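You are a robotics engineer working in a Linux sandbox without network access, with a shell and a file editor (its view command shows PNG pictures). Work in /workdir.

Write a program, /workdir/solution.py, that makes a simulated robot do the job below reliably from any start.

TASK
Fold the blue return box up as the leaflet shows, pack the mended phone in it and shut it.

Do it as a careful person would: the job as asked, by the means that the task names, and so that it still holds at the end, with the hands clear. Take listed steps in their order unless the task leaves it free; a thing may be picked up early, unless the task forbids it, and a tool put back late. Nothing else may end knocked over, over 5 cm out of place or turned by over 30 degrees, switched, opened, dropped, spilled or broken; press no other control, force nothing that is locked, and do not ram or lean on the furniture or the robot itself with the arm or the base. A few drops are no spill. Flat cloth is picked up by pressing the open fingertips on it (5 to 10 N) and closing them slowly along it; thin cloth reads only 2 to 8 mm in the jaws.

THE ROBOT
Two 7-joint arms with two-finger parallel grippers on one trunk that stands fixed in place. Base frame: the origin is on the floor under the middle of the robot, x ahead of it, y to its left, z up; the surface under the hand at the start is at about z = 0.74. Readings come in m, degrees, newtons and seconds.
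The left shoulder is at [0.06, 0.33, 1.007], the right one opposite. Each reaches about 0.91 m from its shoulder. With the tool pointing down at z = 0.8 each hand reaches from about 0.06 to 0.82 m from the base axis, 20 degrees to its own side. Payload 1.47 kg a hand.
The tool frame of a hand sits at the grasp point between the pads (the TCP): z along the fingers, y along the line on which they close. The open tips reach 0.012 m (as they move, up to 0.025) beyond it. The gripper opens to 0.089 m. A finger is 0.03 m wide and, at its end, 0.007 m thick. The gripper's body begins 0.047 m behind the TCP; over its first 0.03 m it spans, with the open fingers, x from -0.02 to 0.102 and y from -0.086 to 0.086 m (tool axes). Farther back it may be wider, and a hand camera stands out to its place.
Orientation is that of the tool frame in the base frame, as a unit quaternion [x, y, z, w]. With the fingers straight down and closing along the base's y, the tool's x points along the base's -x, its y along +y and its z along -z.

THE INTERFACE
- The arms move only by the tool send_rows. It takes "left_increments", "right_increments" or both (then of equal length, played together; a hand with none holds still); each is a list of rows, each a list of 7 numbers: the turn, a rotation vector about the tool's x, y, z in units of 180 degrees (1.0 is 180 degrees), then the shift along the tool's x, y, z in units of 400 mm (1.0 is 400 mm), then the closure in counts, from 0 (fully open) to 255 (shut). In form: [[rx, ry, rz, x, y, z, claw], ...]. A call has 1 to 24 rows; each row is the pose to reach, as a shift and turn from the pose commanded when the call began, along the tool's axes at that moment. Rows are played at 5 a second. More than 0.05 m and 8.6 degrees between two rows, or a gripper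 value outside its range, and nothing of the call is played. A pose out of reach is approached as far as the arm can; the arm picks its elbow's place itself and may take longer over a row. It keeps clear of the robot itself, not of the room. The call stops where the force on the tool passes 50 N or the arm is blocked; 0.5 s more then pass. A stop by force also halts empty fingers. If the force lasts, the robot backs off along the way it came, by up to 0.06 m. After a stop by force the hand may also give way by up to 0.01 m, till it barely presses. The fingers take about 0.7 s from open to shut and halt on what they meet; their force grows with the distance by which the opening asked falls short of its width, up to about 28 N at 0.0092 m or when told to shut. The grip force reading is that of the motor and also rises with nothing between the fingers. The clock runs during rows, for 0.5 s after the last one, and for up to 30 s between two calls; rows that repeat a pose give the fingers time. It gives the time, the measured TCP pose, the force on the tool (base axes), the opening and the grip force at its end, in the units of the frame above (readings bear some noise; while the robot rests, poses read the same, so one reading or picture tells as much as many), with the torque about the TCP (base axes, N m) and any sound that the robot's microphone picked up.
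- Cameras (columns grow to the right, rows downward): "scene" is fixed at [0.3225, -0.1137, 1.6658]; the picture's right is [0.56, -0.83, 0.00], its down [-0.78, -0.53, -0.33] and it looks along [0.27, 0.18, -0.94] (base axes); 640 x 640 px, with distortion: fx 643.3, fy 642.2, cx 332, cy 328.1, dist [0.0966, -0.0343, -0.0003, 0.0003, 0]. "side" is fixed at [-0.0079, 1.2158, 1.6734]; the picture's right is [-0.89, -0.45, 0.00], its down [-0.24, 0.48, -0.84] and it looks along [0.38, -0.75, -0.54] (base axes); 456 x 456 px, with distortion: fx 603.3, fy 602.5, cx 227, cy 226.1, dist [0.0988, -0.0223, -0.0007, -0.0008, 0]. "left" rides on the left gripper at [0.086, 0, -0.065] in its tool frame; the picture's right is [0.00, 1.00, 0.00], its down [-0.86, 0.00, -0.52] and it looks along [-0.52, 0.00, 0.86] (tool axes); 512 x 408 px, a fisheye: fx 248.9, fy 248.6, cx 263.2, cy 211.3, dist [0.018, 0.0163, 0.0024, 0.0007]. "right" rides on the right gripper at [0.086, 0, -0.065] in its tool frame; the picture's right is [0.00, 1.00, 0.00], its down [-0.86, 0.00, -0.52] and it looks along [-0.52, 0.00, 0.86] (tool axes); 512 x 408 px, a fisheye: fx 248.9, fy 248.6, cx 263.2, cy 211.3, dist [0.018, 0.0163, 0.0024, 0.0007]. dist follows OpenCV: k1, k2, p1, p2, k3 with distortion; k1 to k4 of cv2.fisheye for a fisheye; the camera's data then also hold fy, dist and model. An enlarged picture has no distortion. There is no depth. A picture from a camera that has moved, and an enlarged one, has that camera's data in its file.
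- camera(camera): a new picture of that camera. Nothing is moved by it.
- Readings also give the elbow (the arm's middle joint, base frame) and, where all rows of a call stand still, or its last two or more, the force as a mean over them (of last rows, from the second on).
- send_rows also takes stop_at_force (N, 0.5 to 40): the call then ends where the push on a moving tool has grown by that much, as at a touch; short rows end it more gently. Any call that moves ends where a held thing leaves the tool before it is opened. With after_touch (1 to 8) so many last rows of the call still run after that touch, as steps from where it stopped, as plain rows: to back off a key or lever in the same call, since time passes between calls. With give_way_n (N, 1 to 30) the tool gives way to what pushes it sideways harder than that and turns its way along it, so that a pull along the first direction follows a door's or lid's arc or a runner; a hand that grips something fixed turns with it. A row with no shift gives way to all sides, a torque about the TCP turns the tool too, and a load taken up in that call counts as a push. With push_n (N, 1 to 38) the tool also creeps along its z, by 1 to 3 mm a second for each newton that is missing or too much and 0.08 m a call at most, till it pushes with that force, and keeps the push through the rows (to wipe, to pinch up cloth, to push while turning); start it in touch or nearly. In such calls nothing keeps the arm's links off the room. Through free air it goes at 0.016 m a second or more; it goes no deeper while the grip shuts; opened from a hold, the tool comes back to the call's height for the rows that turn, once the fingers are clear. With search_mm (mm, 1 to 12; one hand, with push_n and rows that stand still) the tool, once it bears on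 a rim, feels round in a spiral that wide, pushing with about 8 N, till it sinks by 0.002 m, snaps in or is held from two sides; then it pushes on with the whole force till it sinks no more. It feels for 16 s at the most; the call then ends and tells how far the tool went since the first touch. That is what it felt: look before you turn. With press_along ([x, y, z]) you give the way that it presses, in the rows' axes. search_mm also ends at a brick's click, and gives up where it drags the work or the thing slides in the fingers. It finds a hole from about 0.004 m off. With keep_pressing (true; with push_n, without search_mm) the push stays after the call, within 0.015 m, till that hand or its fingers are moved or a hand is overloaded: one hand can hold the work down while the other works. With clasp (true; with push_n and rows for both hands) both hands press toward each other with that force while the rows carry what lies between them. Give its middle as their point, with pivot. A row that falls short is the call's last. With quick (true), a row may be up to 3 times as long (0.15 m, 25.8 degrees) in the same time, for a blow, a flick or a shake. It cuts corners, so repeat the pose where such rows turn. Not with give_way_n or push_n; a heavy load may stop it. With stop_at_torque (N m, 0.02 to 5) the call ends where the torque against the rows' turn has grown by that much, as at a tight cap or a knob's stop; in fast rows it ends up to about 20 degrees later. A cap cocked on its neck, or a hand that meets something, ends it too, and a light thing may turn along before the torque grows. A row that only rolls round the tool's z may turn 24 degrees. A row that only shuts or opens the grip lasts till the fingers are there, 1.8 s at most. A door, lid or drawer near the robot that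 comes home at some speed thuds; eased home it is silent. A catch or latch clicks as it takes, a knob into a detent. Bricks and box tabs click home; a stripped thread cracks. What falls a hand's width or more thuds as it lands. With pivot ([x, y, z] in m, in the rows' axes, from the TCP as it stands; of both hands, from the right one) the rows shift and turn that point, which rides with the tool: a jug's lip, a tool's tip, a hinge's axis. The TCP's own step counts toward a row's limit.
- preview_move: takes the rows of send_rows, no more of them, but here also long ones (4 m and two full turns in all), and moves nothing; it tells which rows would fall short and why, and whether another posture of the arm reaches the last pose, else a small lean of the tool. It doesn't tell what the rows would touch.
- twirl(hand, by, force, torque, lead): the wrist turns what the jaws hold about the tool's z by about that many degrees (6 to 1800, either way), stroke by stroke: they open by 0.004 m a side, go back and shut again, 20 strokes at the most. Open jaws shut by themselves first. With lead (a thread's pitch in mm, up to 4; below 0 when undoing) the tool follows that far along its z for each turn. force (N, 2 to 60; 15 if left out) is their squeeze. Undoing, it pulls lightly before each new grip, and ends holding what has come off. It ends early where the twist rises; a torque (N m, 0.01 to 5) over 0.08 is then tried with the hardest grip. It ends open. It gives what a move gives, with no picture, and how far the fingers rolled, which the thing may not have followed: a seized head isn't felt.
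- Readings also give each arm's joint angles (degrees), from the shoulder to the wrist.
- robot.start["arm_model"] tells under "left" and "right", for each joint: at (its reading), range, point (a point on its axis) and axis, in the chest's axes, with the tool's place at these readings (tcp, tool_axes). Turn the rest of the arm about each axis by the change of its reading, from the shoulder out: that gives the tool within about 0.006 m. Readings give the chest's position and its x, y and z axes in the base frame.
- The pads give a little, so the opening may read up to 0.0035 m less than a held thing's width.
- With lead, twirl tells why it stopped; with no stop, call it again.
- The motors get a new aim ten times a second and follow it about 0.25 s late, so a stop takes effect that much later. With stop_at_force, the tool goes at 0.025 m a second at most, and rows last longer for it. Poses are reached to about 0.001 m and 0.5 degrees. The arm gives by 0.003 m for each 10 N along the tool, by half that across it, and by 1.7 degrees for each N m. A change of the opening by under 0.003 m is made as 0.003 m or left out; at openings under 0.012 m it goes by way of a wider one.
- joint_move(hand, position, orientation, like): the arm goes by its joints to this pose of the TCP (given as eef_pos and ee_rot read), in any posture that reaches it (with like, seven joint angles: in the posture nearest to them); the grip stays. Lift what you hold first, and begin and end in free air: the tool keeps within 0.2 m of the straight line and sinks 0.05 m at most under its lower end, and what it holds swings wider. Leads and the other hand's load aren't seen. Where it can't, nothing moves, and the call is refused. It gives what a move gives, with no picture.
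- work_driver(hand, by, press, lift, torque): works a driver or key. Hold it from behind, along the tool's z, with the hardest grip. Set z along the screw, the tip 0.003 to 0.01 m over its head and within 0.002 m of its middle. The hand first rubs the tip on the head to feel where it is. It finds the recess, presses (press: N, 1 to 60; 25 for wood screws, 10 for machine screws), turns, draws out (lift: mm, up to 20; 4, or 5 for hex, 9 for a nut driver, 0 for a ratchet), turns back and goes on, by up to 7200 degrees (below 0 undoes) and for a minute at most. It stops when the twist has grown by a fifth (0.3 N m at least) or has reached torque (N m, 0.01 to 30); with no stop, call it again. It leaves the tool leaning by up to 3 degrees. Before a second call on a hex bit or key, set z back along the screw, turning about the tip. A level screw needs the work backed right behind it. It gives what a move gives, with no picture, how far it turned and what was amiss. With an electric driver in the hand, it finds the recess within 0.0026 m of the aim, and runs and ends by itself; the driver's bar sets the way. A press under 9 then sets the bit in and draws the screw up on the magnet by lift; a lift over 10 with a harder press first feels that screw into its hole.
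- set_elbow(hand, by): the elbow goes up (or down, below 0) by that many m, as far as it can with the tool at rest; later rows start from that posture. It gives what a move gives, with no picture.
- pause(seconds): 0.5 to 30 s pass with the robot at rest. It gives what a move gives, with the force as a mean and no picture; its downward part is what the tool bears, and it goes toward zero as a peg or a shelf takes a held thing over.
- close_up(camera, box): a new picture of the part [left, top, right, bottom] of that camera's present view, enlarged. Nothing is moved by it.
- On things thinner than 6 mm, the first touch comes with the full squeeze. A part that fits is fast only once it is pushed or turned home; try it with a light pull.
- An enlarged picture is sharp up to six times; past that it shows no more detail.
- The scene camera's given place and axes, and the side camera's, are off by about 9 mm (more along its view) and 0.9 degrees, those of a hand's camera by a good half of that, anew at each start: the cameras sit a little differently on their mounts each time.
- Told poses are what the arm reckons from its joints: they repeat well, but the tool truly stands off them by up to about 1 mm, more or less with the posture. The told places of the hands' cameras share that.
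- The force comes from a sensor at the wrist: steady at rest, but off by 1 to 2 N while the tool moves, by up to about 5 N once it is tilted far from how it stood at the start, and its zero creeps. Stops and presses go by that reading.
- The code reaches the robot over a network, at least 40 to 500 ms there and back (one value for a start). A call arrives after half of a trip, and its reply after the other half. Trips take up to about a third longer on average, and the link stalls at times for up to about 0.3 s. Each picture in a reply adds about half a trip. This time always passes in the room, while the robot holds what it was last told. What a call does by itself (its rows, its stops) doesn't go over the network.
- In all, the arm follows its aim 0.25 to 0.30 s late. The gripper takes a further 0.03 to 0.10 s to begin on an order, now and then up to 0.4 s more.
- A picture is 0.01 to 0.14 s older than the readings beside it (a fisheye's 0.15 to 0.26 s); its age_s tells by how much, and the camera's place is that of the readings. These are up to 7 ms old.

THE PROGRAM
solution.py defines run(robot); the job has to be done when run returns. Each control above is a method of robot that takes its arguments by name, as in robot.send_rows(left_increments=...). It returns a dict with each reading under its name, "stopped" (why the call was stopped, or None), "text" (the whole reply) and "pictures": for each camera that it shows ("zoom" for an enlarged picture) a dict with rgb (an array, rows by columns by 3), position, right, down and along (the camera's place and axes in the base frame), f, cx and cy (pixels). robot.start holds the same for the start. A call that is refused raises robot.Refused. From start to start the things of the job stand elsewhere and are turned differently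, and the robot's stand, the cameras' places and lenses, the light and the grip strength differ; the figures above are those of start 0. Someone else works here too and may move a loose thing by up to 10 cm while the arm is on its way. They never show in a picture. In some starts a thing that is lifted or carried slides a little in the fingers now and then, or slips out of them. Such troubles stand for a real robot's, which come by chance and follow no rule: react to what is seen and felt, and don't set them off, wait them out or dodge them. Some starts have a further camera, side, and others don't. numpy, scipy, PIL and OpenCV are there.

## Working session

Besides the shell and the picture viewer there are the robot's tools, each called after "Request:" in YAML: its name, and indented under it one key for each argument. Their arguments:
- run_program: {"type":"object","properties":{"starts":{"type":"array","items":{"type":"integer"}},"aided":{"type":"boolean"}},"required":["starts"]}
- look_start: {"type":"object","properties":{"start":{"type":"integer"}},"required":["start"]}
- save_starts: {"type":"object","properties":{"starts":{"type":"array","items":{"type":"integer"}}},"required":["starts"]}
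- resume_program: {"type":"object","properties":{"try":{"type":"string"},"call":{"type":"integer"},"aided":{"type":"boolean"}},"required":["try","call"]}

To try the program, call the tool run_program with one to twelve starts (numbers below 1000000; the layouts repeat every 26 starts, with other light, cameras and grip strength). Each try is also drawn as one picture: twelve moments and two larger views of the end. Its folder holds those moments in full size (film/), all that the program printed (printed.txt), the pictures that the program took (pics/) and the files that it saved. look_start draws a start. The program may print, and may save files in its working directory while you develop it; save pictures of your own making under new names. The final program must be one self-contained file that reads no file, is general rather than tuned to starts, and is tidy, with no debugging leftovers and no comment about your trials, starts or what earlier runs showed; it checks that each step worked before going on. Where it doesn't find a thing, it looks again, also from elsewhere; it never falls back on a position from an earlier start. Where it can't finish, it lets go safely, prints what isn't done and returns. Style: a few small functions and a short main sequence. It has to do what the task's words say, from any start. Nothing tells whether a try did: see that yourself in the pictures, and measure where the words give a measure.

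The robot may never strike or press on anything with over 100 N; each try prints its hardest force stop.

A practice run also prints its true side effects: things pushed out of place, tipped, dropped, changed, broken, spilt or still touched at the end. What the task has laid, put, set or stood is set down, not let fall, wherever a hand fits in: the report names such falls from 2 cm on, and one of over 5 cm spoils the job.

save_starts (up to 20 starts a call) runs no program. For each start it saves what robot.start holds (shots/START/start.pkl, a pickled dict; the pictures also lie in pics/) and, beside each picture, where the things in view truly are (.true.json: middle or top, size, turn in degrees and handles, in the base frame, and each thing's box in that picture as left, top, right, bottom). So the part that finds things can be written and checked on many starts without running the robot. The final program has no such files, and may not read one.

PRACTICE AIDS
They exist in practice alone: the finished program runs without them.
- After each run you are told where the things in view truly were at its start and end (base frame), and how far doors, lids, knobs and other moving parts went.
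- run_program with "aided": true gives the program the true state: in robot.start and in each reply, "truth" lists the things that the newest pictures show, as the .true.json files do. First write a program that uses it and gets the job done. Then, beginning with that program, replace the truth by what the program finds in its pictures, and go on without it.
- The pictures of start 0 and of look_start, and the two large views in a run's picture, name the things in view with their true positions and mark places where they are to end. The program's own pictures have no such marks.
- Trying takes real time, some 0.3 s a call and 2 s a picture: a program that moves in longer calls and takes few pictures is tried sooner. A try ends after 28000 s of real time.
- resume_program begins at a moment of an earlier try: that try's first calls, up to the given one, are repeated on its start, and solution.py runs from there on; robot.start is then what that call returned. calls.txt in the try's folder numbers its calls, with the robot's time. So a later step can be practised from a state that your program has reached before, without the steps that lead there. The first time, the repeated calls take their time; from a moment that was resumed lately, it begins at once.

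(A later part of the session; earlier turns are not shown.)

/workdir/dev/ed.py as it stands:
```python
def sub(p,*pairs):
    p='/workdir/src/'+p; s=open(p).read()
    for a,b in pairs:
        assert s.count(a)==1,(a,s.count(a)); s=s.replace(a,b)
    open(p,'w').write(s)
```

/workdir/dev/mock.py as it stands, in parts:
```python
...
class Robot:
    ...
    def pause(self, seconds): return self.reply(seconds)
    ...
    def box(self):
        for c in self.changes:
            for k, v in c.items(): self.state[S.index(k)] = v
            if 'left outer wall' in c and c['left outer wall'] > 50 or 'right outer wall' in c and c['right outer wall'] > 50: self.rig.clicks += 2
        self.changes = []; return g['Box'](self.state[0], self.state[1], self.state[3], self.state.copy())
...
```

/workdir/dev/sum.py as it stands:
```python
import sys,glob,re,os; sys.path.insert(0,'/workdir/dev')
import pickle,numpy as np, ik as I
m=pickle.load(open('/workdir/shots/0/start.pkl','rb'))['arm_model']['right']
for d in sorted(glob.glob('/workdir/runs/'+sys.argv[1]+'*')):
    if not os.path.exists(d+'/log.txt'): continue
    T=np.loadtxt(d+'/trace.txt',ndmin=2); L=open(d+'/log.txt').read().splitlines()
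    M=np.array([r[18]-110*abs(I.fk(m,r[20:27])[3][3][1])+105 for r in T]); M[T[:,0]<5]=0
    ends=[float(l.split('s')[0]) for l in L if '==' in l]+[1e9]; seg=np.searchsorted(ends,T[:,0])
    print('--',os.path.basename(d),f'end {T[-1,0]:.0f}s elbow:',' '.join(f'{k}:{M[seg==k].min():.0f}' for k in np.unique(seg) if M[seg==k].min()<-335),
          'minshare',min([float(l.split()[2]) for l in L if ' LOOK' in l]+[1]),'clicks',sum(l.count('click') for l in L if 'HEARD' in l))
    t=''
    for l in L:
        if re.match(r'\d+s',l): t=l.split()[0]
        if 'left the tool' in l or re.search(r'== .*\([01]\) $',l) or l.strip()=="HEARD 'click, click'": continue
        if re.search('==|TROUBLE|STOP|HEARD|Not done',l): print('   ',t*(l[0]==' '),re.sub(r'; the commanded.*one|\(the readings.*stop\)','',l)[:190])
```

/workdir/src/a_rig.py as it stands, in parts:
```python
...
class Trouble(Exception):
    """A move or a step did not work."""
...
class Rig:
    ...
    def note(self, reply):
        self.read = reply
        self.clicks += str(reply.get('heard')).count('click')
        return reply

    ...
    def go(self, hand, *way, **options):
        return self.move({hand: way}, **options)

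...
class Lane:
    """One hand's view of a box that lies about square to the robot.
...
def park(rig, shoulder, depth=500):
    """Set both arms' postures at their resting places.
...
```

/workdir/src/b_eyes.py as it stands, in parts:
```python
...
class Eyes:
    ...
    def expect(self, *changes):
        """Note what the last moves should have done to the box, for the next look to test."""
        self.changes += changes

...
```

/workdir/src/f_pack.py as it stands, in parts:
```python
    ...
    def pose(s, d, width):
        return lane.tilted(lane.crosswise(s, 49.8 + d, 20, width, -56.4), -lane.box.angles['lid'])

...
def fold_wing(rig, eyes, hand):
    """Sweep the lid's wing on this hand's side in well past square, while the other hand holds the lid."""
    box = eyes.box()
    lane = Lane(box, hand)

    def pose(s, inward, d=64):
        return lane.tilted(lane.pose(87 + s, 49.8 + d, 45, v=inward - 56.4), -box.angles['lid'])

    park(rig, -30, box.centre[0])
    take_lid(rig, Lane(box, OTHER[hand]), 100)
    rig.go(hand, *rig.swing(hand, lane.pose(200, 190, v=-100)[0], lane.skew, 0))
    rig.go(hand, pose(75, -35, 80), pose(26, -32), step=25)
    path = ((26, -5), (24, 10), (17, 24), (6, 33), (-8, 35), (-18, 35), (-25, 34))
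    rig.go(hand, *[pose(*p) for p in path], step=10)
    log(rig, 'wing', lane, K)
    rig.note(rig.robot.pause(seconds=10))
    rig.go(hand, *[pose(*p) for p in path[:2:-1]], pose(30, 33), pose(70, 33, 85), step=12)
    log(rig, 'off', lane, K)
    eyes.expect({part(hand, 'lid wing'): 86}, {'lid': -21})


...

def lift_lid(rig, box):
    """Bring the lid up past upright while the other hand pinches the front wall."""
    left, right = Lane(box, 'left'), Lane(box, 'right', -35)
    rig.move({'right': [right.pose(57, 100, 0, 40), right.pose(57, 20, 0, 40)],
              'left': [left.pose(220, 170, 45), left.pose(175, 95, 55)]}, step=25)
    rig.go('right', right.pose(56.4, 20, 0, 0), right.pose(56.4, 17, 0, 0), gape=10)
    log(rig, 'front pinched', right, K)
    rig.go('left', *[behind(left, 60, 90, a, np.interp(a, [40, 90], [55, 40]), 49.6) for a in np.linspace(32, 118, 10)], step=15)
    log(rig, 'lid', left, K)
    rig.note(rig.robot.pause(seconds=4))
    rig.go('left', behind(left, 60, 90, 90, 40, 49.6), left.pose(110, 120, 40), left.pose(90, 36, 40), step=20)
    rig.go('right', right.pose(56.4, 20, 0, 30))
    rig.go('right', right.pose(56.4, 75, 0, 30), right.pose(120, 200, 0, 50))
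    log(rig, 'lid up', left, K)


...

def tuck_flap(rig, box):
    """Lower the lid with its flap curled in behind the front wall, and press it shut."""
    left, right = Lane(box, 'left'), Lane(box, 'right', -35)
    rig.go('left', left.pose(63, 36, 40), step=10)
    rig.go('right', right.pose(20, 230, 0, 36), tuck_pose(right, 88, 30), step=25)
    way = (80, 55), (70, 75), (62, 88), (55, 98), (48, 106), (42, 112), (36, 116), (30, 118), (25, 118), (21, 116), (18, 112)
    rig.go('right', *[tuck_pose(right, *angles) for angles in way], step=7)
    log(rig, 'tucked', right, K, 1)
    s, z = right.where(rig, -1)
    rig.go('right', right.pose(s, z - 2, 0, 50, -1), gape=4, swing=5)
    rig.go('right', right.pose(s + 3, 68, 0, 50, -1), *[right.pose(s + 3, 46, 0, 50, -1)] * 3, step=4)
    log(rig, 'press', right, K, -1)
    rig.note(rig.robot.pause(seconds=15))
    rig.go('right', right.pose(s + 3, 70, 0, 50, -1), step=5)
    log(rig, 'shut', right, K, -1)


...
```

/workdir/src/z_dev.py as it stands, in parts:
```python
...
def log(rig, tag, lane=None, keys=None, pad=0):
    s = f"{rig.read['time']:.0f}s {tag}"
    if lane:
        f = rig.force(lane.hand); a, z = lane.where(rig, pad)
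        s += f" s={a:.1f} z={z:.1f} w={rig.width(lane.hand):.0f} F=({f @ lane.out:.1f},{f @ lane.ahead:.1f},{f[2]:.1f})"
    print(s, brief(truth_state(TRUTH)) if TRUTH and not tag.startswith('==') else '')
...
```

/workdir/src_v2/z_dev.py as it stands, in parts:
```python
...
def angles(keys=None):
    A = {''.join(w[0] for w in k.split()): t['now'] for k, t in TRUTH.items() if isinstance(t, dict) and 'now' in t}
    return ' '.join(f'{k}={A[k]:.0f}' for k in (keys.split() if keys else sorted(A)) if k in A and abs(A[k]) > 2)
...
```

```bash
cd /workdir && python3 - <<'E'
import sys; sys.path.insert(0,'dev')
from ed import sub
sub('f_pack.py',
("    park(rig, -30, box.centre[0])\n", "    park(rig, -30 if hand == 'right' else -7, box.centre[0])\n"),
("""def tuck_flap(rig, box):""",
'''def press_lid(rig, lane, s):
    """Press the lid home with one fingertip and let its fold set."""
    rig.go('right', lane.pose(s, 68, 0, 50, -1), *[lane.pose(s, 46, 0, 50, -1)] * 3, step=4)
    log(rig, 'press', lane, K, -1)
    rig.note(rig.robot.pause(seconds=15))
    rig.go('right', lane.pose(s, 70, 0, 50, -1), step=5)
    log(rig, 'shut', lane, K, -1)


def tuck_flap(rig, box):'''),
("""    rig.go('right', right.pose(s + 3, 68, 0, 50, -1), *[right.pose(s + 3, 46, 0, 50, -1)] * 3, step=4)
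    log(rig, 'press', right, K, -1)
    rig.note(rig.robot.pause(seconds=15))
    rig.go('right', right.pose(s + 3, 70, 0, 50, -1), step=5)
    log(rig, 'shut', right, K, -1)
""", "    press_lid(rig, right, s + 3)\n"),
("""    lift_lid(rig, box)
    eyes.expect({'lid': 4}, {'tuck flap': 45})
    tuck_flap(rig, eyes.box())
""", """    if box.angles['lid'] < 25:
        lift_lid(rig, box)
        eyes.expect({'lid': 4}, {'tuck flap': 45})
        tuck_flap(rig, eyes.box())
    elif box.angles['lid'] > 70:
        rig.go('right', Lane(box, 'right', -35).pose(25, 110, 0, 50, -1))
        press_lid(rig, Lane(box, 'right', -35), 25)
    else:
        raise Trouble('the flap missed the box')
"""))
E
./mk.sh && python3 dev/mock.py
```

```text
The box is folded and shut, with the phone in it.
mock ok 300 calls 671 s
```

Request:
run_program:
  starts: [34,36,37,38,40,41]
  aided: true

```text
start 34: the program ran to its end; ended at 813 s after 493 calls; force stops 0; side effects: none; picture: runs/088_start34/film.png
truly, at the start (base frame, m): blue return box middle [0.581, 0.078, 0.741], turned 7.0 degrees; mended phone middle [0.489, -0.203, 0.748], turned -126.0 degrees; blue return box inside top [0.581, 0.082, 0.743], turned 7.0 degrees; blue return box left back ear middle [0.453, 0.143, 0.741], turned to 0.0 degrees (shut 90.0, open 0.0); blue return box left front ear middle [0.472, -0.014, 0.741], turned to -0.0 degrees (shut 90.0, open 0.0); blue return box left lid wing middle [0.459, 0.226, 0.741], turned to 0.0 degrees (shut 90.0, open 0.0); blue return box left wall top middle [0.433, 0.061, 0.741], turned to 0.0 degrees (shut 90.0, open 0.0); blue return box left outer wall middle [0.46, 0.064, 0.741], turned to 0.0 degrees (shut 90.0, open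 0.0); blue return box left inner wall middle [0.406, 0.057, 0.741], turned to 0.0 degrees (shut 90.0, open 0.0); blue return box back wall middle [0.572, 0.158, 0.741], turned to -0.0 degrees (shut 90.0, open 0.0); blue return box lid middle [0.563, 0.237, 0.741], turned to -0.0 degrees (shut 90.0, open 0.0); blue return box front wall middle [0.591, -0.001, 0.741], turned to 0.0 degrees (shut 90.0, open 0.0); blue return box tuck flap middle [0.554, 0.311, 0.741], turned to -0.0 degrees (shut 90.0, open 0.0); blue return box right lid wing middle [0.666, 0.251, 0.741], turned to 0.0 degrees (shut 90.0, open 0.0); blue return box right back ear middle [0.691, 0.171, 0.741], turned to 0.0 degrees (shut 90.0, open 0.0); blue return box right outer wall middle [0.703, 0.093, 0.741], turned to 0.0 degrees (shut 90.0, open 0.0)
truly, at the end (base frame, m): blue return box middle [0.504, 0.005, 0.741], turned -1.0 degrees; mended phone middle [0.506, 0.005, 0.751], turned -91.0 degrees; blue return box inside top [0.504, 0.009, 0.743], turned -1.0 degrees; blue return box back wall middle [0.504, 0.061, 0.766], turned to 91.2 degrees (shut 90.0, open 0.0); blue return box front wall middle [0.503, -0.052, 0.765], turned to 89.3 degrees (shut 90.0, open 0.0); blue return box tuck flap middle [0.503, -0.049, 0.764], turned to 88.2 degrees (shut 90.0, open 0.0); blue return box left back ear middle [0.409, 0.038, 0.764], turned to 89.5 degrees (shut 90.0, open 0.0); blue return box left wall top middle [0.408, 0.007, 0.79], turned to 82.8 degrees (shut 90.0, open 0.0); blue return box lid middle [0.504, 0.006, 0.787], turned to 91.2 degrees (shut 90.0, open 0.0); blue return box left front ear middle [0.408, -0.026, 0.765], turned to 89.5 degrees (shut 90.0, open 0.0); blue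 return box left lid wing middle [0.416, 0.006, 0.77], turned to 88.7 degrees (shut 90.0, open 0.0); blue return box left inner wall middle [0.412, 0.007, 0.767], turned to 96.3 degrees (shut 90.0, open 0.0); blue return box left outer wall middle [0.405, 0.007, 0.766], turned to 89.4 degrees (shut 90.0, open 0.0); blue return box right back ear middle [0.599, 0.035, 0.764], turned to 89.5 degrees (shut 90.0, open 0.0); blue return box right wall top middle [0.599, 0.004, 0.789], turned to 92.6 degrees (shut 90.0, open 0.0); blue return box right front ear middle [0.598, -0.029, 0.765], turned to 89.5 degrees (shut 90.0, open 0.0)
truly, parts that move: blue return box left back ear turns from 90 (shut) to 0 (open) degrees: 0 at the start, -6.3 to 145 on the way, 89.5 at the end; blue return box left front ear turns from 90 (shut) to 0 (open) degrees: -0 at the start, -42.4 to 141.5 on the way, 89.5 at the end; blue return box left lid wing turns from 90 (shut) to 0 (open) degrees: 0 at the start, 0 to 141 on the way, 88.7 at the end; blue return box left wall top turns from 90 (shut) to 0 (open) degrees: 0 at the start, 0 to 98.6 on the way, 82.8 at the end; blue return box left outer wall turns from 90 (shut) to 0 (open) degrees: 0 at the start, 0 to 90.7 on the way, 89.4 at the end; blue return box left inner wall turns from 90 (shut) to 0 (open) degrees: 0 at the start, 0 to 100 on the way, 96.3 at the end; blue return box back wall turns from 90 (shut) to 0 (open) degrees: -0 at the start, -0 to 137.6 on the way, 91.2 at the end; blue return box lid turns from 90 (shut) to 0 (open) degrees: -0 at the start, -64.4 to 91.2 on the way, 91.2 at the end
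The box is folded and shut, with the phone in it.

start 36: the program ran to its end; ended at 775 s after 503 calls; force stops 2, the hardest at 50 N; side effects: none; picture: runs/088_start36/film.png
truly, at the start (base frame, m): blue return box middle [0.491, 0.125, 0.741], turned -66.0 degrees; mended phone middle [0.527, -0.16, 0.748], turned 145.0 degrees; blue return box inside top [0.495, 0.126, 0.743], turned -66.0 degrees; blue return box right front ear middle [0.469, -0.017, 0.741], turned to -0.0 degrees (shut 90.0, open 0.0); blue return box right inner wall middle [0.565, -0.036, 0.741], turned to 0.0 degrees (shut 90.0, open 0.0); blue return box right wall top middle [0.553, -0.012, 0.741], turned to 0.0 degrees (shut 90.0, open 0.0); blue return box right outer wall middle [0.542, 0.013, 0.741], turned to 0.0 degrees (shut 90.0, open 0.0); blue return box left outer wall middle [0.441, 0.236, 0.741], turned to -0.0 degrees (shut 90.0, open 0.0); blue return box left front ear middle [0.37, 0.201, 0.741], turned to -0.0 degrees (shut 90.0, open 0.0); blue return box left wall top middle [0.429, 0.261, 0.741], turned to 0.0 degrees (shut 90.0, open 0.0); blue return box left inner wall middle [0.418, 0.286, 0.741], turned to 0.0 degrees (shut 90.0, open 0.0); blue return box front wall middle [0.418, 0.091, 0.741], turned to 0.0 degrees (shut 90.0, open 0.0); blue return box left back ear middle [0.514, 0.266, 0.741], turned to 0.0 degrees (shut 90.0, open 0.0); blue return box right back ear middle [0.613, 0.049, 0.741], turned to 0.0 degrees (shut 90.0, open 0.0); blue return box back wall middle [0.565, 0.158, 0.741], turned to -0.0 degrees (shut 90.0, open 0.0); blue return box left lid wing middle [0.595, 0.286, 0.741], turned to 0.0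 degrees (shut 90.0, open 0.0)
truly, at the end (base frame, m): blue return box middle [0.501, 0.008, 0.741], turned 0.0 degrees; mended phone middle [0.507, 0.011, 0.751], turned 91.0 degrees; blue return box inside top [0.501, 0.012, 0.743], turned 0.0 degrees; blue return box back wall middle [0.501, 0.064, 0.766], turned to 91.2 degrees (shut 90.0, open 0.0); blue return box front wall middle [0.501, -0.049, 0.765], turned to 89.3 degrees (shut 90.0, open 0.0); blue return box tuck flap middle [0.502, -0.046, 0.764], turned to 88.2 degrees (shut 90.0, open 0.0); blue return box left back ear middle [0.406, 0.039, 0.764], turned to 89.5 degrees (shut 90.0, open 0.0); blue return box left wall top middle [0.406, 0.008, 0.79], turned to 87.6 degrees (shut 90.0, open 0.0); blue return box lid middle [0.501, 0.009, 0.787], turned to 91.2 degrees (shut 90.0, open 0.0); blue return box left front ear middle [0.406, -0.025, 0.765], turned to 89.5 degrees (shut 90.0, open 0.0); blue return box left lid wing middle [0.414, 0.007, 0.77], turned to 88.6 degrees (shut 90.0, open 0.0); blue return box left inner wall middle [0.41, 0.008, 0.766], turned to 91.5 degrees (shut 90.0, open 0.0); blue return box left outer wall middle [0.403, 0.008, 0.766], turned to 89.4 degrees (shut 90.0, open 0.0); blue return box right back ear middle [0.596, 0.04, 0.764], turned to 89.5 degrees (shut 90.0, open 0.0); blue return box right wall top middle [0.597, 0.008, 0.789], turned to 92.6 degrees (shut 90.0, open 0.0); blue return box right lid wing middle [0.589, 0.008, 0.77], turned to 88.6 degrees (shut 90.0, open 0.0)
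truly, parts that move: blue return box right front ear turns from 90 (shut) to 0 (open) degrees: -0 at the start, -47.5 to 145.6 on the way, 89.5 at the end; blue return box right inner wall turns from 90 (shut) to 0 (open) degrees: 0 at the start, 0 to 109.2 on the way, 86.5 at the end; blue return box right wall top turns from 90 (shut) to 0 (open) degrees: 0 at the start, 0 to 99.2 on the way, 92.6 at the end; blue return box right outer wall turns from 90 (shut) to 0 (open) degrees: 0 at the start, 0 to 90.6 on the way, 89.4 at the end; blue return box left outer wall turns from 90 (shut) to 0 (open) degrees: -0 at the start, -0.3 to 90.6 on the way, 89.4 at the end; blue return box left front ear turns from 90 (shut) to 0 (open) degrees: -0 at the start, -47.5 to 144.1 on the way, 89.5 at the end; blue return box left wall top turns from 90 (shut) to 0 (open) degrees: 0 at the start, 0 to 98.7 on the way, 87.6 at the end; blue return box left inner wall turns from 90 (shut) to 0 (open) degrees: 0 at the start, 0 to 109.8 on the way, 91.5 at the end
The box is folded and shut, with the phone in it.

start 37: the program ran to its end; ended at 822 s after 465 calls; force stops 0; side effects: none; picture: runs/088_start37/film.png
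truly, at the start (base frame, m): blue return box middle [0.45, 0.001, 0.741], turned -8.0 degrees; mended phone middle [0.445, -0.247, 0.748], turned -171.0 degrees; blue return box inside top [0.45, 0.005, 0.743], turned -8.0 degrees; blue return box lid middle [0.472, 0.159, 0.741], turned to -0.0 degrees (shut 90.0, open 0.0); blue return box back wall middle [0.461, 0.081, 0.741], turned to -0.0 degrees (shut 90.0, open 0.0); blue return box left lid wing middle [0.369, 0.175, 0.741], turned to 0.0 degrees (shut 90.0, open 0.0); blue return box left back ear middle [0.343, 0.096, 0.741], turned to 0.0 degrees (shut 90.0, open 0.0); blue return box tuck flap middle [0.483, 0.234, 0.741], turned to -0.0 degrees (shut 90.0, open 0.0); blue return box right lid wing middle [0.576, 0.146, 0.741], turned to 0.0 degrees (shut 90.0, open 0.0); blue return box right back ear middle [0.579, 0.063, 0.741], turned to 0.0 degrees (shut 90.0, open 0.0); blue return box left outer wall middle [0.329, 0.018, 0.741], turned to 0.0 degrees (shut 90.0, open 0.0); blue return box front wall middle [0.439, -0.078, 0.741], turned to 0.0 degrees (shut 90.0, open 0.0); blue return box left wall top middle [0.301, 0.022, 0.741], turned to 0.0 degrees (shut 90.0, open 0.0); blue return box right outer wall middle [0.571, -0.016, 0.741], turned to 0.0 degrees (shut 90.0, open 0.0); blue return box left inner wall middle [0.275, 0.026, 0.741], turned to 0.0 degrees (shut 90.0, open 0.0); blue return box left front ear middle [0.321, -0.061, 0.741], turned to -0.0 degrees (shut 90.0, open 0.0)
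truly, at the end (base frame, m): blue return box middle [0.47, 0.005, 0.741], turned -1.0 degrees; mended phone middle [0.475, 0.01, 0.751], turned 90.0 degrees; blue return box inside top [0.47, 0.009, 0.743], turned -1.0 degrees; blue return box back wall middle [0.471, 0.061, 0.766], turned to 91.2 degrees (shut 90.0, open 0.0); blue return box front wall middle [0.47, -0.051, 0.765], turned to 89.2 degrees (shut 90.0, open 0.0); blue return box tuck flap middle [0.47, -0.048, 0.764], turned to 88.3 degrees (shut 90.0, open 0.0); blue return box lid middle [0.47, 0.006, 0.787], turned to 91.2 degrees (shut 90.0, open 0.0); blue return box left back ear middle [0.375, 0.038, 0.764], turned to 89.5 degrees (shut 90.0, open 0.0); blue return box left wall top middle [0.375, 0.006, 0.79], turned to 86.9 degrees (shut 90.0, open 0.0); blue return box left front ear middle [0.375, -0.026, 0.765], turned to 89.5 degrees (shut 90.0, open 0.0); blue return box right back ear middle [0.566, 0.036, 0.764], turned to 89.5 degrees (shut 90.0, open 0.0); blue return box left lid wing middle [0.383, 0.006, 0.77], turned to 88.6 degrees (shut 90.0, open 0.0); blue return box right wall top middle [0.565, 0.004, 0.789], turned to 92.6 degrees (shut 90.0, open 0.0); blue return box left inner wall middle [0.379, 0.006, 0.766], turned to 92.2 degrees (shut 90.0, open 0.0); blue return box right front ear middle [0.565, -0.028, 0.765], turned to 89.5 degrees (shut 90.0, open 0.0); blue return box left outer wall middle [0.372, 0.007, 0.766], turned to 89.4 degrees (shut 90.0, open 0.0)
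truly, parts that move: blue return box lid turns from 90 (shut) to 0 (open) degrees: -0 at the start, -65.2 to 91.2 on the way, 91.2 at the end; blue return box back wall turns from 90 (shut) to 0 (open) degrees: -0 at the start, -0.1 to 137.8 on the way, 91.2 at the end; blue return box left lid wing turns from 90 (shut) to 0 (open) degrees: 0 at the start, 0 to 146.1 on the way, 88.6 at the end; blue return box left back ear turns from 90 (shut) to 0 (open) degrees: 0 at the start, -6.8 to 145.9 on the way, 89.5 at the end; blue return box tuck flap turns from 90 (shut) to 0 (open) degrees: -0 at the start, -0.7 to 106.6 on the way, 88.3 at the end; blue return box right lid wing turns from 90 (shut) to 0 (open) degrees: 0 at the start, 0 to 145.1 on the way, 88.6 at the end; blue return box right back ear turns from 90 (shut) to 0 (open) degrees: 0 at the start, -6.8 to 142.2 on the way, 89.5 at the end; blue return box left outer wall turns from 90 (shut) to 0 (open) degrees: 0 at the start, 0 to 90.6 on the way, 89.4 at the end
The box is folded and shut, with the phone in it.

start 38: the program ran to its end; ended at 754 s after 478 calls; force stops 0; side effects: none; picture: runs/088_start38/film.png
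truly, at the start (base frame, m): blue return box middle [0.511, -0.035, 0.741], turned -45.0 degrees; mended phone middle [0.466, -0.258, 0.748], turned 35.0 degrees; blue return box inside top [0.514, -0.032, 0.743], turned -45.0 degrees; blue return box left back ear middle [0.483, 0.106, 0.741], turned to 0.0 degrees (shut 90.0, open 0.0); blue return box left lid wing middle [0.552, 0.152, 0.741], turned to 0.0 degrees (shut 90.0, open 0.0); blue return box left outer wall middle [0.425, 0.052, 0.741], turned to -0.0 degrees (shut 90.0, open 0.0); blue return box left wall top middle [0.406, 0.072, 0.741], turned to 0.0 degrees (shut 90.0, open 0.0); blue return box left inner wall middle [0.387, 0.091, 0.741], turned to 0.0 degrees (shut 90.0, open 0.0); blue return box back wall middle [0.568, 0.022, 0.741], turned to -0.0 degrees (shut 90.0, open 0.0); blue return box lid middle [0.624, 0.077, 0.741], turned to -0.0 degrees (shut 90.0, open 0.0); blue return box right front ear middle [0.539, -0.176, 0.741], turned to -0.0 degrees (shut 90.0, open 0.0); blue return box left front ear middle [0.371, -0.006, 0.741], turned to -0.0 degrees (shut 90.0, open 0.0); blue return box tuck flap middle [0.678, 0.13, 0.741], turned to -0.0 degrees (shut 90.0, open 0.0); blue return box front wall middle [0.454, -0.091, 0.741], turned to 0.0 degrees (shut 90.0, open 0.0); blue return box right lid wing middle [0.699, 0.004, 0.741], turned to 0.0 degrees (shut 90.0, open 0.0); blue return box right inner wall middle [0.635, -0.161, 0.741], turned to 0.0 degrees (shut 90.0, open 0.0)
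truly, at the end (base frame, m): blue return box middle [0.506, 0.012, 0.741], turned -1.0 degrees; mended phone middle [0.513, 0.014, 0.751], turned 90.0 degrees; blue return box inside top [0.506, 0.016, 0.743], turned -1.0 degrees; blue return box back wall middle [0.507, 0.068, 0.766], turned to 91.2 degrees (shut 90.0, open 0.0); blue return box left back ear middle [0.411, 0.045, 0.764], turned to 89.5 degrees (shut 90.0, open 0.0); blue return box front wall middle [0.505, -0.045, 0.765], turned to 89.3 degrees (shut 90.0, open 0.0); blue return box left wall top middle [0.411, 0.014, 0.79], turned to 84.9 degrees (shut 90.0, open 0.0); blue return box tuck flap middle [0.505, -0.042, 0.764], turned to 88.2 degrees (shut 90.0, open 0.0); blue return box lid middle [0.506, 0.013, 0.787], turned to 91.2 degrees (shut 90.0, open 0.0); blue return box left lid wing middle [0.419, 0.013, 0.77], turned to 88.7 degrees (shut 90.0, open 0.0); blue return box left front ear middle [0.41, -0.019, 0.765], turned to 89.5 degrees (shut 90.0, open 0.0); blue return box left inner wall middle [0.414, 0.013, 0.767], turned to 94.2 degrees (shut 90.0, open 0.0); blue return box left outer wall middle [0.407, 0.014, 0.766], turned to 89.4 degrees (shut 90.0, open 0.0); blue return box right back ear middle [0.601, 0.043, 0.764], turned to 89.5 degrees (shut 90.0, open 0.0); blue return box right wall top middle [0.601, 0.011, 0.79], turned to 80.7 degrees (shut 90.0, open 0.0); blue return box right front ear middle [0.601, -0.021, 0.765], turned to 89.5 degrees (shut 90.0, open 0.0)
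truly, parts that move: blue return box left back ear turns from 90 (shut) to 0 (open) degrees: 0 at the start, -1.5 to 147.9 on the way, 89.5 at the end; blue return box left lid wing turns from 90 (shut) to 0 (open) degrees: 0 at the start, -0.1 to 143.2 on the way, 88.7 at the end; blue return box left outer wall turns from 90 (shut) to 0 (open) degrees: -0 at the start, -0 to 90.6 on the way, 89.4 at the end; blue return box left wall top turns from 90 (shut) to 0 (open) degrees: 0 at the start, 0 to 99.9 on the way, 84.9 at the end; blue return box left inner wall turns from 90 (shut) to 0 (open) degrees: 0 at the start, 0 to 110.1 on the way, 94.2 at the end; blue return box back wall turns from 90 (shut) to 0 (open) degrees: -0 at the start, -0.1 to 135.1 on the way, 91.2 at the end; blue return box lid turns from 90 (shut) to 0 (open) degrees: -0 at the start, -65.5 to 91.2 on the way, 91.2 at the end; blue return box right front ear turns from 90 (shut) to 0 (open) degrees: -0 at the start, -45.4 to 144.7 on the way, 89.5 at the end
The box is folded and shut, with the phone in it.

start 40: the program ran to its end; ended at 874 s after 508 calls; force stops 0; side effects: none; picture: runs/088_start40/film.png
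truly, at the start (base frame, m): blue return box middle [0.588, 0.087, 0.741], turned -111.0 degrees; mended phone middle [0.635, -0.26, 0.748], turned 120.0 degrees; blue return box inside top [0.592, 0.085, 0.743], turned -111.0 degrees; blue return box front wall middle [0.514, 0.116, 0.741], turned to 0.0 degrees (shut 90.0, open 0.0); blue return box left front ear middle [0.558, 0.227, 0.741], turned to -0.0 degrees (shut 90.0, open 0.0); blue return box right front ear middle [0.471, 0.004, 0.741], turned to -0.0 degrees (shut 90.0, open 0.0); blue return box left outer wall middle [0.633, 0.201, 0.741], turned to 0.0 degrees (shut 90.0, open 0.0); blue return box right inner wall middle [0.524, -0.078, 0.741], turned to 0.0 degrees (shut 90.0, open 0.0); blue return box right wall top middle [0.534, -0.053, 0.741], turned to 0.0 degrees (shut 90.0, open 0.0); blue return box left wall top middle [0.643, 0.226, 0.741], turned to 0.0 degrees (shut 90.0, open 0.0); blue return box right outer wall middle [0.544, -0.028, 0.741], turned to 0.0 degrees (shut 90.0, open 0.0); blue return box left inner wall middle [0.652, 0.251, 0.741], turned to 0.0 degrees (shut 90.0, open 0.0); blue return box back wall middle [0.664, 0.057, 0.741], turned to -0.0 degrees (shut 90.0, open 0.0); blue return box right back ear middle [0.619, -0.053, 0.741], turned to 0.0 degrees (shut 90.0, open 0.0); blue return box left back ear middle [0.705, 0.169, 0.741], turned to 0.0 degrees (shut 90.0, open 0.0); blue return box right lid wing middle [0.701, -0.069, 0.741], turned to 0.0 degrees (shut 90.0, open 0.0)
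truly, at the end (base frame, m): blue return box middle [0.55, 0.008, 0.741], turned 0.0 degrees; mended phone middle [0.555, 0.016, 0.751], turned 90.0 degrees; blue return box inside top [0.55, 0.012, 0.743], turned 0.0 degrees; blue return box left back ear middle [0.455, 0.04, 0.764], turned to 89.5 degrees (shut 90.0, open 0.0); blue return box back wall middle [0.55, 0.064, 0.766], turned to 91.1 degrees (shut 90.0, open 0.0); blue return box left wall top middle [0.454, 0.008, 0.79], turned to 83.6 degrees (shut 90.0, open 0.0); blue return box front wall middle [0.549, -0.049, 0.765], turned to 89.3 degrees (shut 90.0, open 0.0); blue return box left front ear middle [0.454, -0.024, 0.765], turned to 89.5 degrees (shut 90.0, open 0.0); blue return box tuck flap middle [0.549, -0.046, 0.764], turned to 88.2 degrees (shut 90.0, open 0.0); blue return box left lid wing middle [0.462, 0.008, 0.77], turned to 88.7 degrees (shut 90.0, open 0.0); blue return box left inner wall middle [0.458, 0.008, 0.767], turned to 95.5 degrees (shut 90.0, open 0.0); blue return box left outer wall middle [0.451, 0.008, 0.766], turned to 89.4 degrees (shut 90.0, open 0.0); blue return box lid middle [0.55, 0.008, 0.787], turned to 91.3 degrees (shut 90.0, open 0.0); blue return box right back ear middle [0.645, 0.038, 0.764], turned to 89.5 degrees (shut 90.0, open 0.0); blue return box right wall top middle [0.645, 0.007, 0.79], turned to 81.5 degrees (shut 90.0, open 0.0); blue return box right lid wing middle [0.637, 0.006, 0.77], turned to 89.5 degrees (shut 90.0, open 0.0)
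truly, parts that move: blue return box front wall turns from 90 (shut) to 0 (open) degrees: 0 at the start, 0 to 145.6 on the way, 89.3 at the end; blue return box left front ear turns from 90 (shut) to 0 (open) degrees: -0 at the start, -26.5 to 143.8 on the way, 89.5 at the end; blue return box right front ear turns from 90 (shut) to 0 (open) degrees: -0 at the start, -26.5 to 145.5 on the way, 89.5 at the end; blue return box left outer wall turns from 90 (shut) to 0 (open) degrees: 0 at the start, 0 to 91 on the way, 89.4 at the end; blue return box right inner wall turns from 90 (shut) to 0 (open) degrees: 0 at the start, 0 to 99.4 on the way, 97.6 at the end; blue return box right wall top turns from 90 (shut) to 0 (open) degrees: 0 at the start, 0 to 100.6 on the way, 81.5 at the end; blue return box left wall top turns from 90 (shut) to 0 (open) degrees: 0 at the start, 0 to 98.7 on the way, 83.6 at the end; blue return box right outer wall turns from 90 (shut) to 0 (open) degrees: 0 at the start, 0 to 90.6 on the way, 89.5 at the end
The box is folded and shut, with the phone in it.

start 41: the program ran to its end; ended at 840 s after 517 calls; force stops 1, the hardest at 50 N; side effects: none; picture: runs/088_start41/film.png
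truly, at the start (base frame, m): blue return box middle [0.684, 0.02, 0.741], turned 62.0 degrees; mended phone middle [0.673, -0.272, 0.748], turned 119.0 degrees; blue return box inside top [0.68, 0.022, 0.743], turned 62.0 degrees; blue return box tuck flap middle [0.477, 0.13, 0.741], turned to -0.0 degrees (shut 90.0, open 0.0); blue return box left lid wing middle [0.492, 0.003, 0.741], turned to 0.0 degrees (shut 90.0, open 0.0); blue return box lid middle [0.543, 0.095, 0.741], turned to -0.0 degrees (shut 90.0, open 0.0); blue return box right lid wing middle [0.59, 0.187, 0.741], turned to 0.0 degrees (shut 90.0, open 0.0); blue return box left back ear middle [0.558, -0.048, 0.741], turned to 0.0 degrees (shut 90.0, open 0.0); blue return box back wall middle [0.612, 0.058, 0.741], turned to -0.0 degrees (shut 90.0, open 0.0); blue return box left inner wall middle [0.601, -0.136, 0.741], turned to 0.0 degrees (shut 90.0, open 0.0); blue return box left wall top middle [0.613, -0.113, 0.741], turned to 0.0 degrees (shut 90.0, open 0.0); blue return box right back ear middle [0.67, 0.162, 0.741], turned to 0.0 degrees (shut 90.0, open 0.0); blue return box left outer wall middle [0.626, -0.088, 0.741], turned to 0.0 degrees (shut 90.0, open 0.0)
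truly, at the end (base frame, m): blue return box middle [0.562, -0.002, 0.741], turned 0.0 degrees; mended phone middle [0.567, 0.0, 0.751], turned 91.0 degrees; blue return box inside top [0.562, 0.002, 0.743], turned 0.0 degrees; blue return box tuck flap middle [0.562, -0.055, 0.849], turned to 50.2 degrees (shut 90.0, open 0.0); blue return box left lid wing middle [0.474, -0.003, 0.809], turned to 87.3 degrees (shut 90.0, open 0.0); blue return box lid middle [0.562, 0.009, 0.822], turned to 52.7 degrees (shut 90.0, open 0.0); blue return box left front ear middle [0.467, -0.034, 0.764], turned to 89.5 degrees (shut 90.0, open 0.0); blue return box left wall top middle [0.467, -0.002, 0.79], turned to 86.9 degrees (shut 90.0, open 0.0); blue return box left back ear middle [0.466, 0.029, 0.764], turned to 89.5 degrees (shut 90.0, open 0.0); blue return box front wall middle [0.562, -0.058, 0.765], turned to 90.8 degrees (shut 90.0, open 0.0); blue return box back wall middle [0.561, 0.054, 0.766], turned to 91.3 degrees (shut 90.0, open 0.0); blue return box left inner wall middle [0.47, -0.002, 0.766], turned to 92.3 degrees (shut 90.0, open 0.0); blue return box left outer wall middle [0.463, -0.003, 0.766], turned to 89.4 degrees (shut 90.0, open 0.0); blue return box right lid wing middle [0.649, -0.002, 0.809], turned to 88.0 degrees (shut 90.0, open 0.0); blue return box right front ear middle [0.657, -0.033, 0.764], turned to 89.5 degrees (shut 90.0, open 0.0); blue return box right back ear middle [0.657, 0.03, 0.764], turned to 89.5 degrees (shut 90.0, open 0.0)
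truly, parts that move: blue return box tuck flap turns from 90 (shut) to 0 (open) degrees: -0 at the start, -0.4 to 104.3 on the way, 50.2 at the end; blue return box left lid wing turns from 90 (shut) to 0 (open) degrees: 0 at the start, 0 to 146.5 on the way, 87.3 at the end; blue return box lid turns from 90 (shut) to 0 (open) degrees: -0 at the start, -65.1 to 86 on the way, 52.7 at the end; blue return box right lid wing turns from 90 (shut) to 0 (open) degrees: 0 at the start, 0 to 147.7 on the way, 88 at the end; blue return box left back ear turns from 90 (shut) to 0 (open) degrees: 0 at the start, -3.1 to 149.7 on the way, 89.5 at the end; blue return box back wall turns from 90 (shut) to 0 (open) degrees: -0 at the start, -0.1 to 136 on the way, 91.3 at the end; blue return box left inner wall turns from 90 (shut) to 0 (open) degrees: 0 at the start, 0 to 109.2 on the way, 92.3 at the end; blue return box left wall top turns from 90 (shut) to 0 (open) degrees: 0 at the start, 0 to 100.4 on the way, 86.9 at the end
Not done: shutting the box (the flap missed the box) and all that comes after it
```

```bash
cd /workdir && python3 dev/sum.py 088; tail -22 runs/088_start41/log.txt | cut -c1-260; echo; tail -12 runs/088_start40/log.txt | cut -c1-260
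```

```text
-- 088_start34 end 813s elbow: 0:-336 1:-341 6:-359 7:-359 11:-336 12:-336 minshare 0.5 clicks 4
     56s == CALIB11 [583,78,7]  | err (1.9,-0.1,-0.2)  lay [577.6 122.7]
     339s TROUBLE an ear does not stay in [505,67,91] fw=86 bw=89 l=-21 lfe=82 lbe=51 rfe=-22
     452s == locking a side wall (2) 
-- 088_start36 end 775s elbow: 1:-336 6:-345 7:-345 11:-338 12:-337 minshare 0.45 clicks 4
     58s == CALIB11 [491,126,-65]  | err (0.4,1.0,0.8)  lay [532.3 144.9]
    106s   STOP stopped in row 10 (right hand): the force on the tool passed its limit at 50 N ; the command [-1.3, 1.3, 1.9] [-1.9, -1.2, 4.1]
    116s   STOP stopped in row 11 (right hand): the force on the tool passed its limit at 50 N ; the command [-0.7, 0.7, 0.9] [-0.8, -0.3, 2.4]
-- 088_start37 end 821s elbow: 1:-356 2:-339 6:-342 7:-342 11:-336 12:-336 minshare 0.49 clicks 4
     63s == CALIB11 [451,1,-8]  | err (1.4,-0.1,-0.1)  lay [457.8  45.4]
-- 088_start38 end 754s elbow: 1:-343 6:-345 7:-345 11:-337 12:-337 minshare 0.47 clicks 4
     55s == CALIB11 [511,-34,-45]  | err (0.4,1.3,-0.2)  lay [543.4  -2. ]
    366s   STOP stopped in row 4 (right hand): the held thing left the too
-- 088_start40 end 873s elbow: 4:-339 5:-338 6:-349 7:-349 11:-342 12:-342 13:-337 minshare 0.54 clicks 4
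     64s == CALIB11 [589,87,-111]  | err (1.0,-0.1,-0.4)  lay [630.9  70.5]
-- 088_start41 end 839s elbow: 2:-341 3:-341 4:-340 5:-340 6:-350 7:-350 8:-336 11:-338 12:-339 13:-339 minshare 0.52 clicks 4
     61s == CALIB11 [684,20,62]  | err (0.3,-0.1,0.1)  lay [644.5  40.9]
    124s   STOP stopped in row 12 (left hand): the force on the tool passed its limit at 50 N ; the commande [-1.8, 1.3, 4.5] [-0.5, 0.3, -0.4]
     831s TROUBLE the flap missed the box [562,-2,0] fw=91 bw=91 l=53 tf=50 lfe=90 lbe=90 low=89 lwt=87 liw=92 llw=87 rfe=90 rbe=90 row=89 rwt=88 riw=92 rlw=88
     834s TROUBLE the flap missed the box [562,-2,0] fw=91 bw=91 l=53 tf=50 lfe=90 lbe=90 low=89 lwt=87 liw=92 llw=87 rfe=90 rbe=90 row=89 rwt=88 riw=92 rlw=88
     838s TROUBLE the flap missed the box [562,-2,0] fw=91 bw=91 l=53 tf=50 lfe=90 lbe=90 low=89 lwt=87 liw=92 llw=87 rfe=90 rbe=90 row=89 rwt=88 riw=92 rlw=88
     Not done: shutting the box (the flap missed the box) and all that comes after it
733s PHONE49 [ 580.8 -293.5] 0 | err [-3.2  0.5] 0
740s phone 50.2 s=-0.2 z=17.3 w=50 F=(-0.2,0.1,-1.3) [562,1,0] fw=90 bw=90 l=-37 tf=51 lfe=90 lbe=90 low=89 lwt=87 liw=92 llw=87 rfe=90 rbe=90 row=89 rwt=88 riw=92 rlw=88
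741s LOOK50 0.65 [562,-0,0] fw=90 bw=92 l=-40 tf=53 lfe=90 lbe=90 low=85 lwt=88 liw=90 llw=88 rfe=90 rbe=90 row=90 rwt=89 riw=90 rlw=89 | err (0.3,-1.0,0.3) 
748s set down s=-0.3 z=6.9 w=50 F=(-0.3,0.0,0.5) [562,1,0] fw=90 bw=90 l=-37 tf=51 lfe=90 lbe=90 low=89 lwt=87 liw=92 llw=87 rfe=90 rbe=90 row=89 rwt=88 riw=92 rlw=88
758s PHONE51 [567.2   1.2] 0 | err [ 0.2 -0.8] 0
760s LOOK52 0.62 [563,1,0] fw=88 bw=93 l=-41 tf=53 lfe=90 lbe=90 low=90 lwt=88 liw=90 llw=87 rfe=90 rbe=90 row=90 rwt=89 riw=90 rlw=89 | err (0.5,0.2,0.4) 
760s == packing the phone (1) 
768s front pinched s=57.7 z=18.6 w=3 F=(0.7,-1.2,4.1) [562,0,0] fw=90 bw=90 l=-37 tf=51 lfe=90 lbe=90 low=89 lwt=87 liw=92 llw=87 rfe=90 rbe=90 row=89 rwt=88 riw=92 rlw=88
773s lid s=28.9 z=127.8 w=0 F=(8.9,-0.7,5.8) [564,-3,0] fw=89 bw=92 l=16 tf=42 lfe=90 lbe=90 low=89 lwt=87 liw=92 llw=87 rfe=90 rbe=90 row=89 rwt=88 riw=92 rlw=88
784s lid up s=90.7 z=35.5 w=0 F=(0.6,0.6,0.3) [562,0,0] fw=90 bw=91 l=4 tf=48 lfe=90 lbe=90 low=89 lwt=87 liw=92 llw=87 rfe=90 rbe=90 row=89 rwt=88 riw=92 rlw=88
785s LOOK53 0.67 [563,0,0] fw=89 bw=87 l=12 tf=40 lfe=90 lbe=90 low=85 lwt=88 liw=90 llw=90 rfe=90 rbe=90 row=89 rwt=89 riw=90 rlw=87 | err (0.8,0.5,0.4) l=12/4 tf=40/48
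797s tucked s=48.1 z=60.0 w=39 F=(1.3,-0.8,9.4) [563,5,0] fw=90 bw=92 l=66 tf=101 lfe=90 lbe=90 low=89 lwt=87 liw=92 llw=88 rfe=90 rbe=90 row=89 rwt=88 riw=92 rlw=88
802s press s=12.9 z=52.0 w=51 F=(-3.8,-1.8,9.9) [562,2,0] fw=90 bw=92 l=86 tf=48 lfe=90 lbe=90 low=89 lwt=87 liw=92 llw=88 rfe=90 rbe=90 row=89 rwt=88 riw=92 rlw=88
820s shut s=18.1 z=69.0 w=49 F=(-1.2,-0.6,1.4) [562,-1,0] fw=91 bw=92 l=74 tf=48 lfe=90 lbe=90 low=89 lwt=87 liw=92 llw=88 rfe=90 rbe=90 row=89 rwt=88 riw=92 rlw=88
827s LOOK54 0.61 [563,-2,1] fw=89 bw=88 l=63 tf=47 lfe=90 lbe=90 low=90 lwt=88 liw=90 llw=89 rfe=90 rbe=90 row=90 rwt=89 riw=90 rlw=86 | err (1.2,-0.3,0.5) l=63/53
831s TROUBLE the flap missed the box [562,-2,0] fw=91 bw=91 l=53 tf=50 lfe=90 lbe=90 low=89 lwt=87 liw=92 llw=87 rfe=90 rbe=90 row=89 rwt=88 riw=92 rlw=88
832s LOOK55 0.57 [563,-2,0] fw=90 bw=88 l=61 tf=46 lfe=90 lbe=90 low=90 lwt=89 liw=90 llw=89 rfe=90 rbe=90 row=90 rwt=89 riw=90 rlw=86 | err (0.9,-0.3,0.4) l=61/53
834s TROUBLE the flap missed the box [562,-2,0] fw=91 bw=91 l=53 tf=50 lfe=90 lbe=90 low=89 lwt=87 liw=92 llw=87 rfe=90 rbe=90 row=89 rwt=88 riw=92 rlw=88
836s LOOK56 0.58 [563,-2,0] fw=90 bw=88 l=61 tf=46 lfe=90 lbe=90 low=90 lwt=89 liw=90 llw=89 rfe=90 rbe=90 row=90 rwt=89 riw=90 rlw=86 | err (0.8,-0.4,0.4) l=61/53
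838s TROUBLE the flap missed the box [562,-2,0] fw=91 bw=91 l=53 tf=50 lfe=90 lbe=90 low=89 lwt=87 liw=92 llw=87 rfe=90 rbe=90 row=89 rwt=88 riw=92 rlw=88
839s LOOK57 0.59 [563,-2,0] fw=90 bw=88 l=61 tf=46 lfe=90 lbe=90 low=90 lwt=89 liw=90 llw=89 rfe=90 rbe=90 row=90 rwt=89 riw=90 rlw=86 | err (0.9,-0.4,0.4) l=61/53
Not done: shutting the box (the flap missed the box) and all that comes after it

800s LOOK54 0.54 [552,7,1] fw=86 bw=90 l=-39 tf=53 lfe=90 lbe=90 low=88 lwt=81 liw=90 llw=84 rfe=90 rbe=90 row=92 rwt=89 riw=90 rlw=92 | err (2.9,0.8,-0.4) liw=90/96 rwt=89/81 riw=90/98
800s == packing the phone (1) 
811s front pinched s=56.1 z=19.3 w=3 F=(0.1,-1.1,3.2) [550,8,0] fw=90 bw=90 l=-37 tf=51 lfe=90 lbe=90 low=89 lwt=84 liw=96 llw=84 rfe=90 rbe=90 row=90 rwt=81 riw=98 rlw=90
816s lid s=29.7 z=128.8 w=0 F=(8.7,-0.6,5.6) [552,5,0] fw=88 bw=92 l=17 tf=40 lfe=90 lbe=90 low=89 lwt=84 liw=96 llw=84 rfe=90 rbe=90 row=90 rwt=81 riw=98 rlw=90
828s lid up s=90.7 z=36.8 w=0 F=(-0.0,0.5,0.0) [550,8,0] fw=90 bw=91 l=4 tf=46 lfe=90 lbe=90 low=89 lwt=84 liw=96 llw=84 rfe=90 rbe=90 row=90 rwt=82 riw=98 rlw=90
829s LOOK55 0.58 [551,7,0] fw=90 bw=89 l=7 tf=44 lfe=90 lbe=90 low=82 lwt=81 liw=90 llw=86 rfe=90 rbe=90 row=90 rwt=89 riw=90 rlw=89 | err (1.3,-1.1,0.0) low=82/89 liw=90/96 rwt=89/82 riw=90/98
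842s tucked s=47.7 z=57.8 w=36 F=(2.6,0.7,0.7) [551,12,-1] fw=90 bw=92 l=70 tf=102 lfe=90 lbe=90 low=89 lwt=84 liw=96 llw=88 rfe=90 rbe=90 row=90 rwt=82 riw=98 rlw=90
847s press s=20.9 z=47.5 w=50 F=(-0.1,1.1,3.0) [550,8,0] fw=89 bw=91 l=91 tf=88 lfe=90 lbe=90 low=89 lwt=84 liw=96 llw=89 rfe=90 rbe=90 row=90 rwt=82 riw=98 rlw=90
864s shut s=20.3 z=70.0 w=50 F=(-0.9,0.1,-0.3) [550,8,0] fw=89 bw=91 l=91 tf=88 lfe=90 lbe=90 low=89 lwt=84 liw=96 llw=89 rfe=90 rbe=90 row=90 rwt=82 riw=98 rlw=90
873s LOOK56 0.67 [552,7,-1] fw=87 bw=91 l=91 tf=88 lfe=90 lbe=90 low=89 lwt=81 liw=90 llw=84 rfe=90 rbe=90 row=92 rwt=89 riw=90 rlw=89 | err (2.3,-1.3,-0.5) liw=90/96 rwt=89/82 riw=90/98
873s == shutting the box (1) 
The box is folded and shut, with the phone in it.
```

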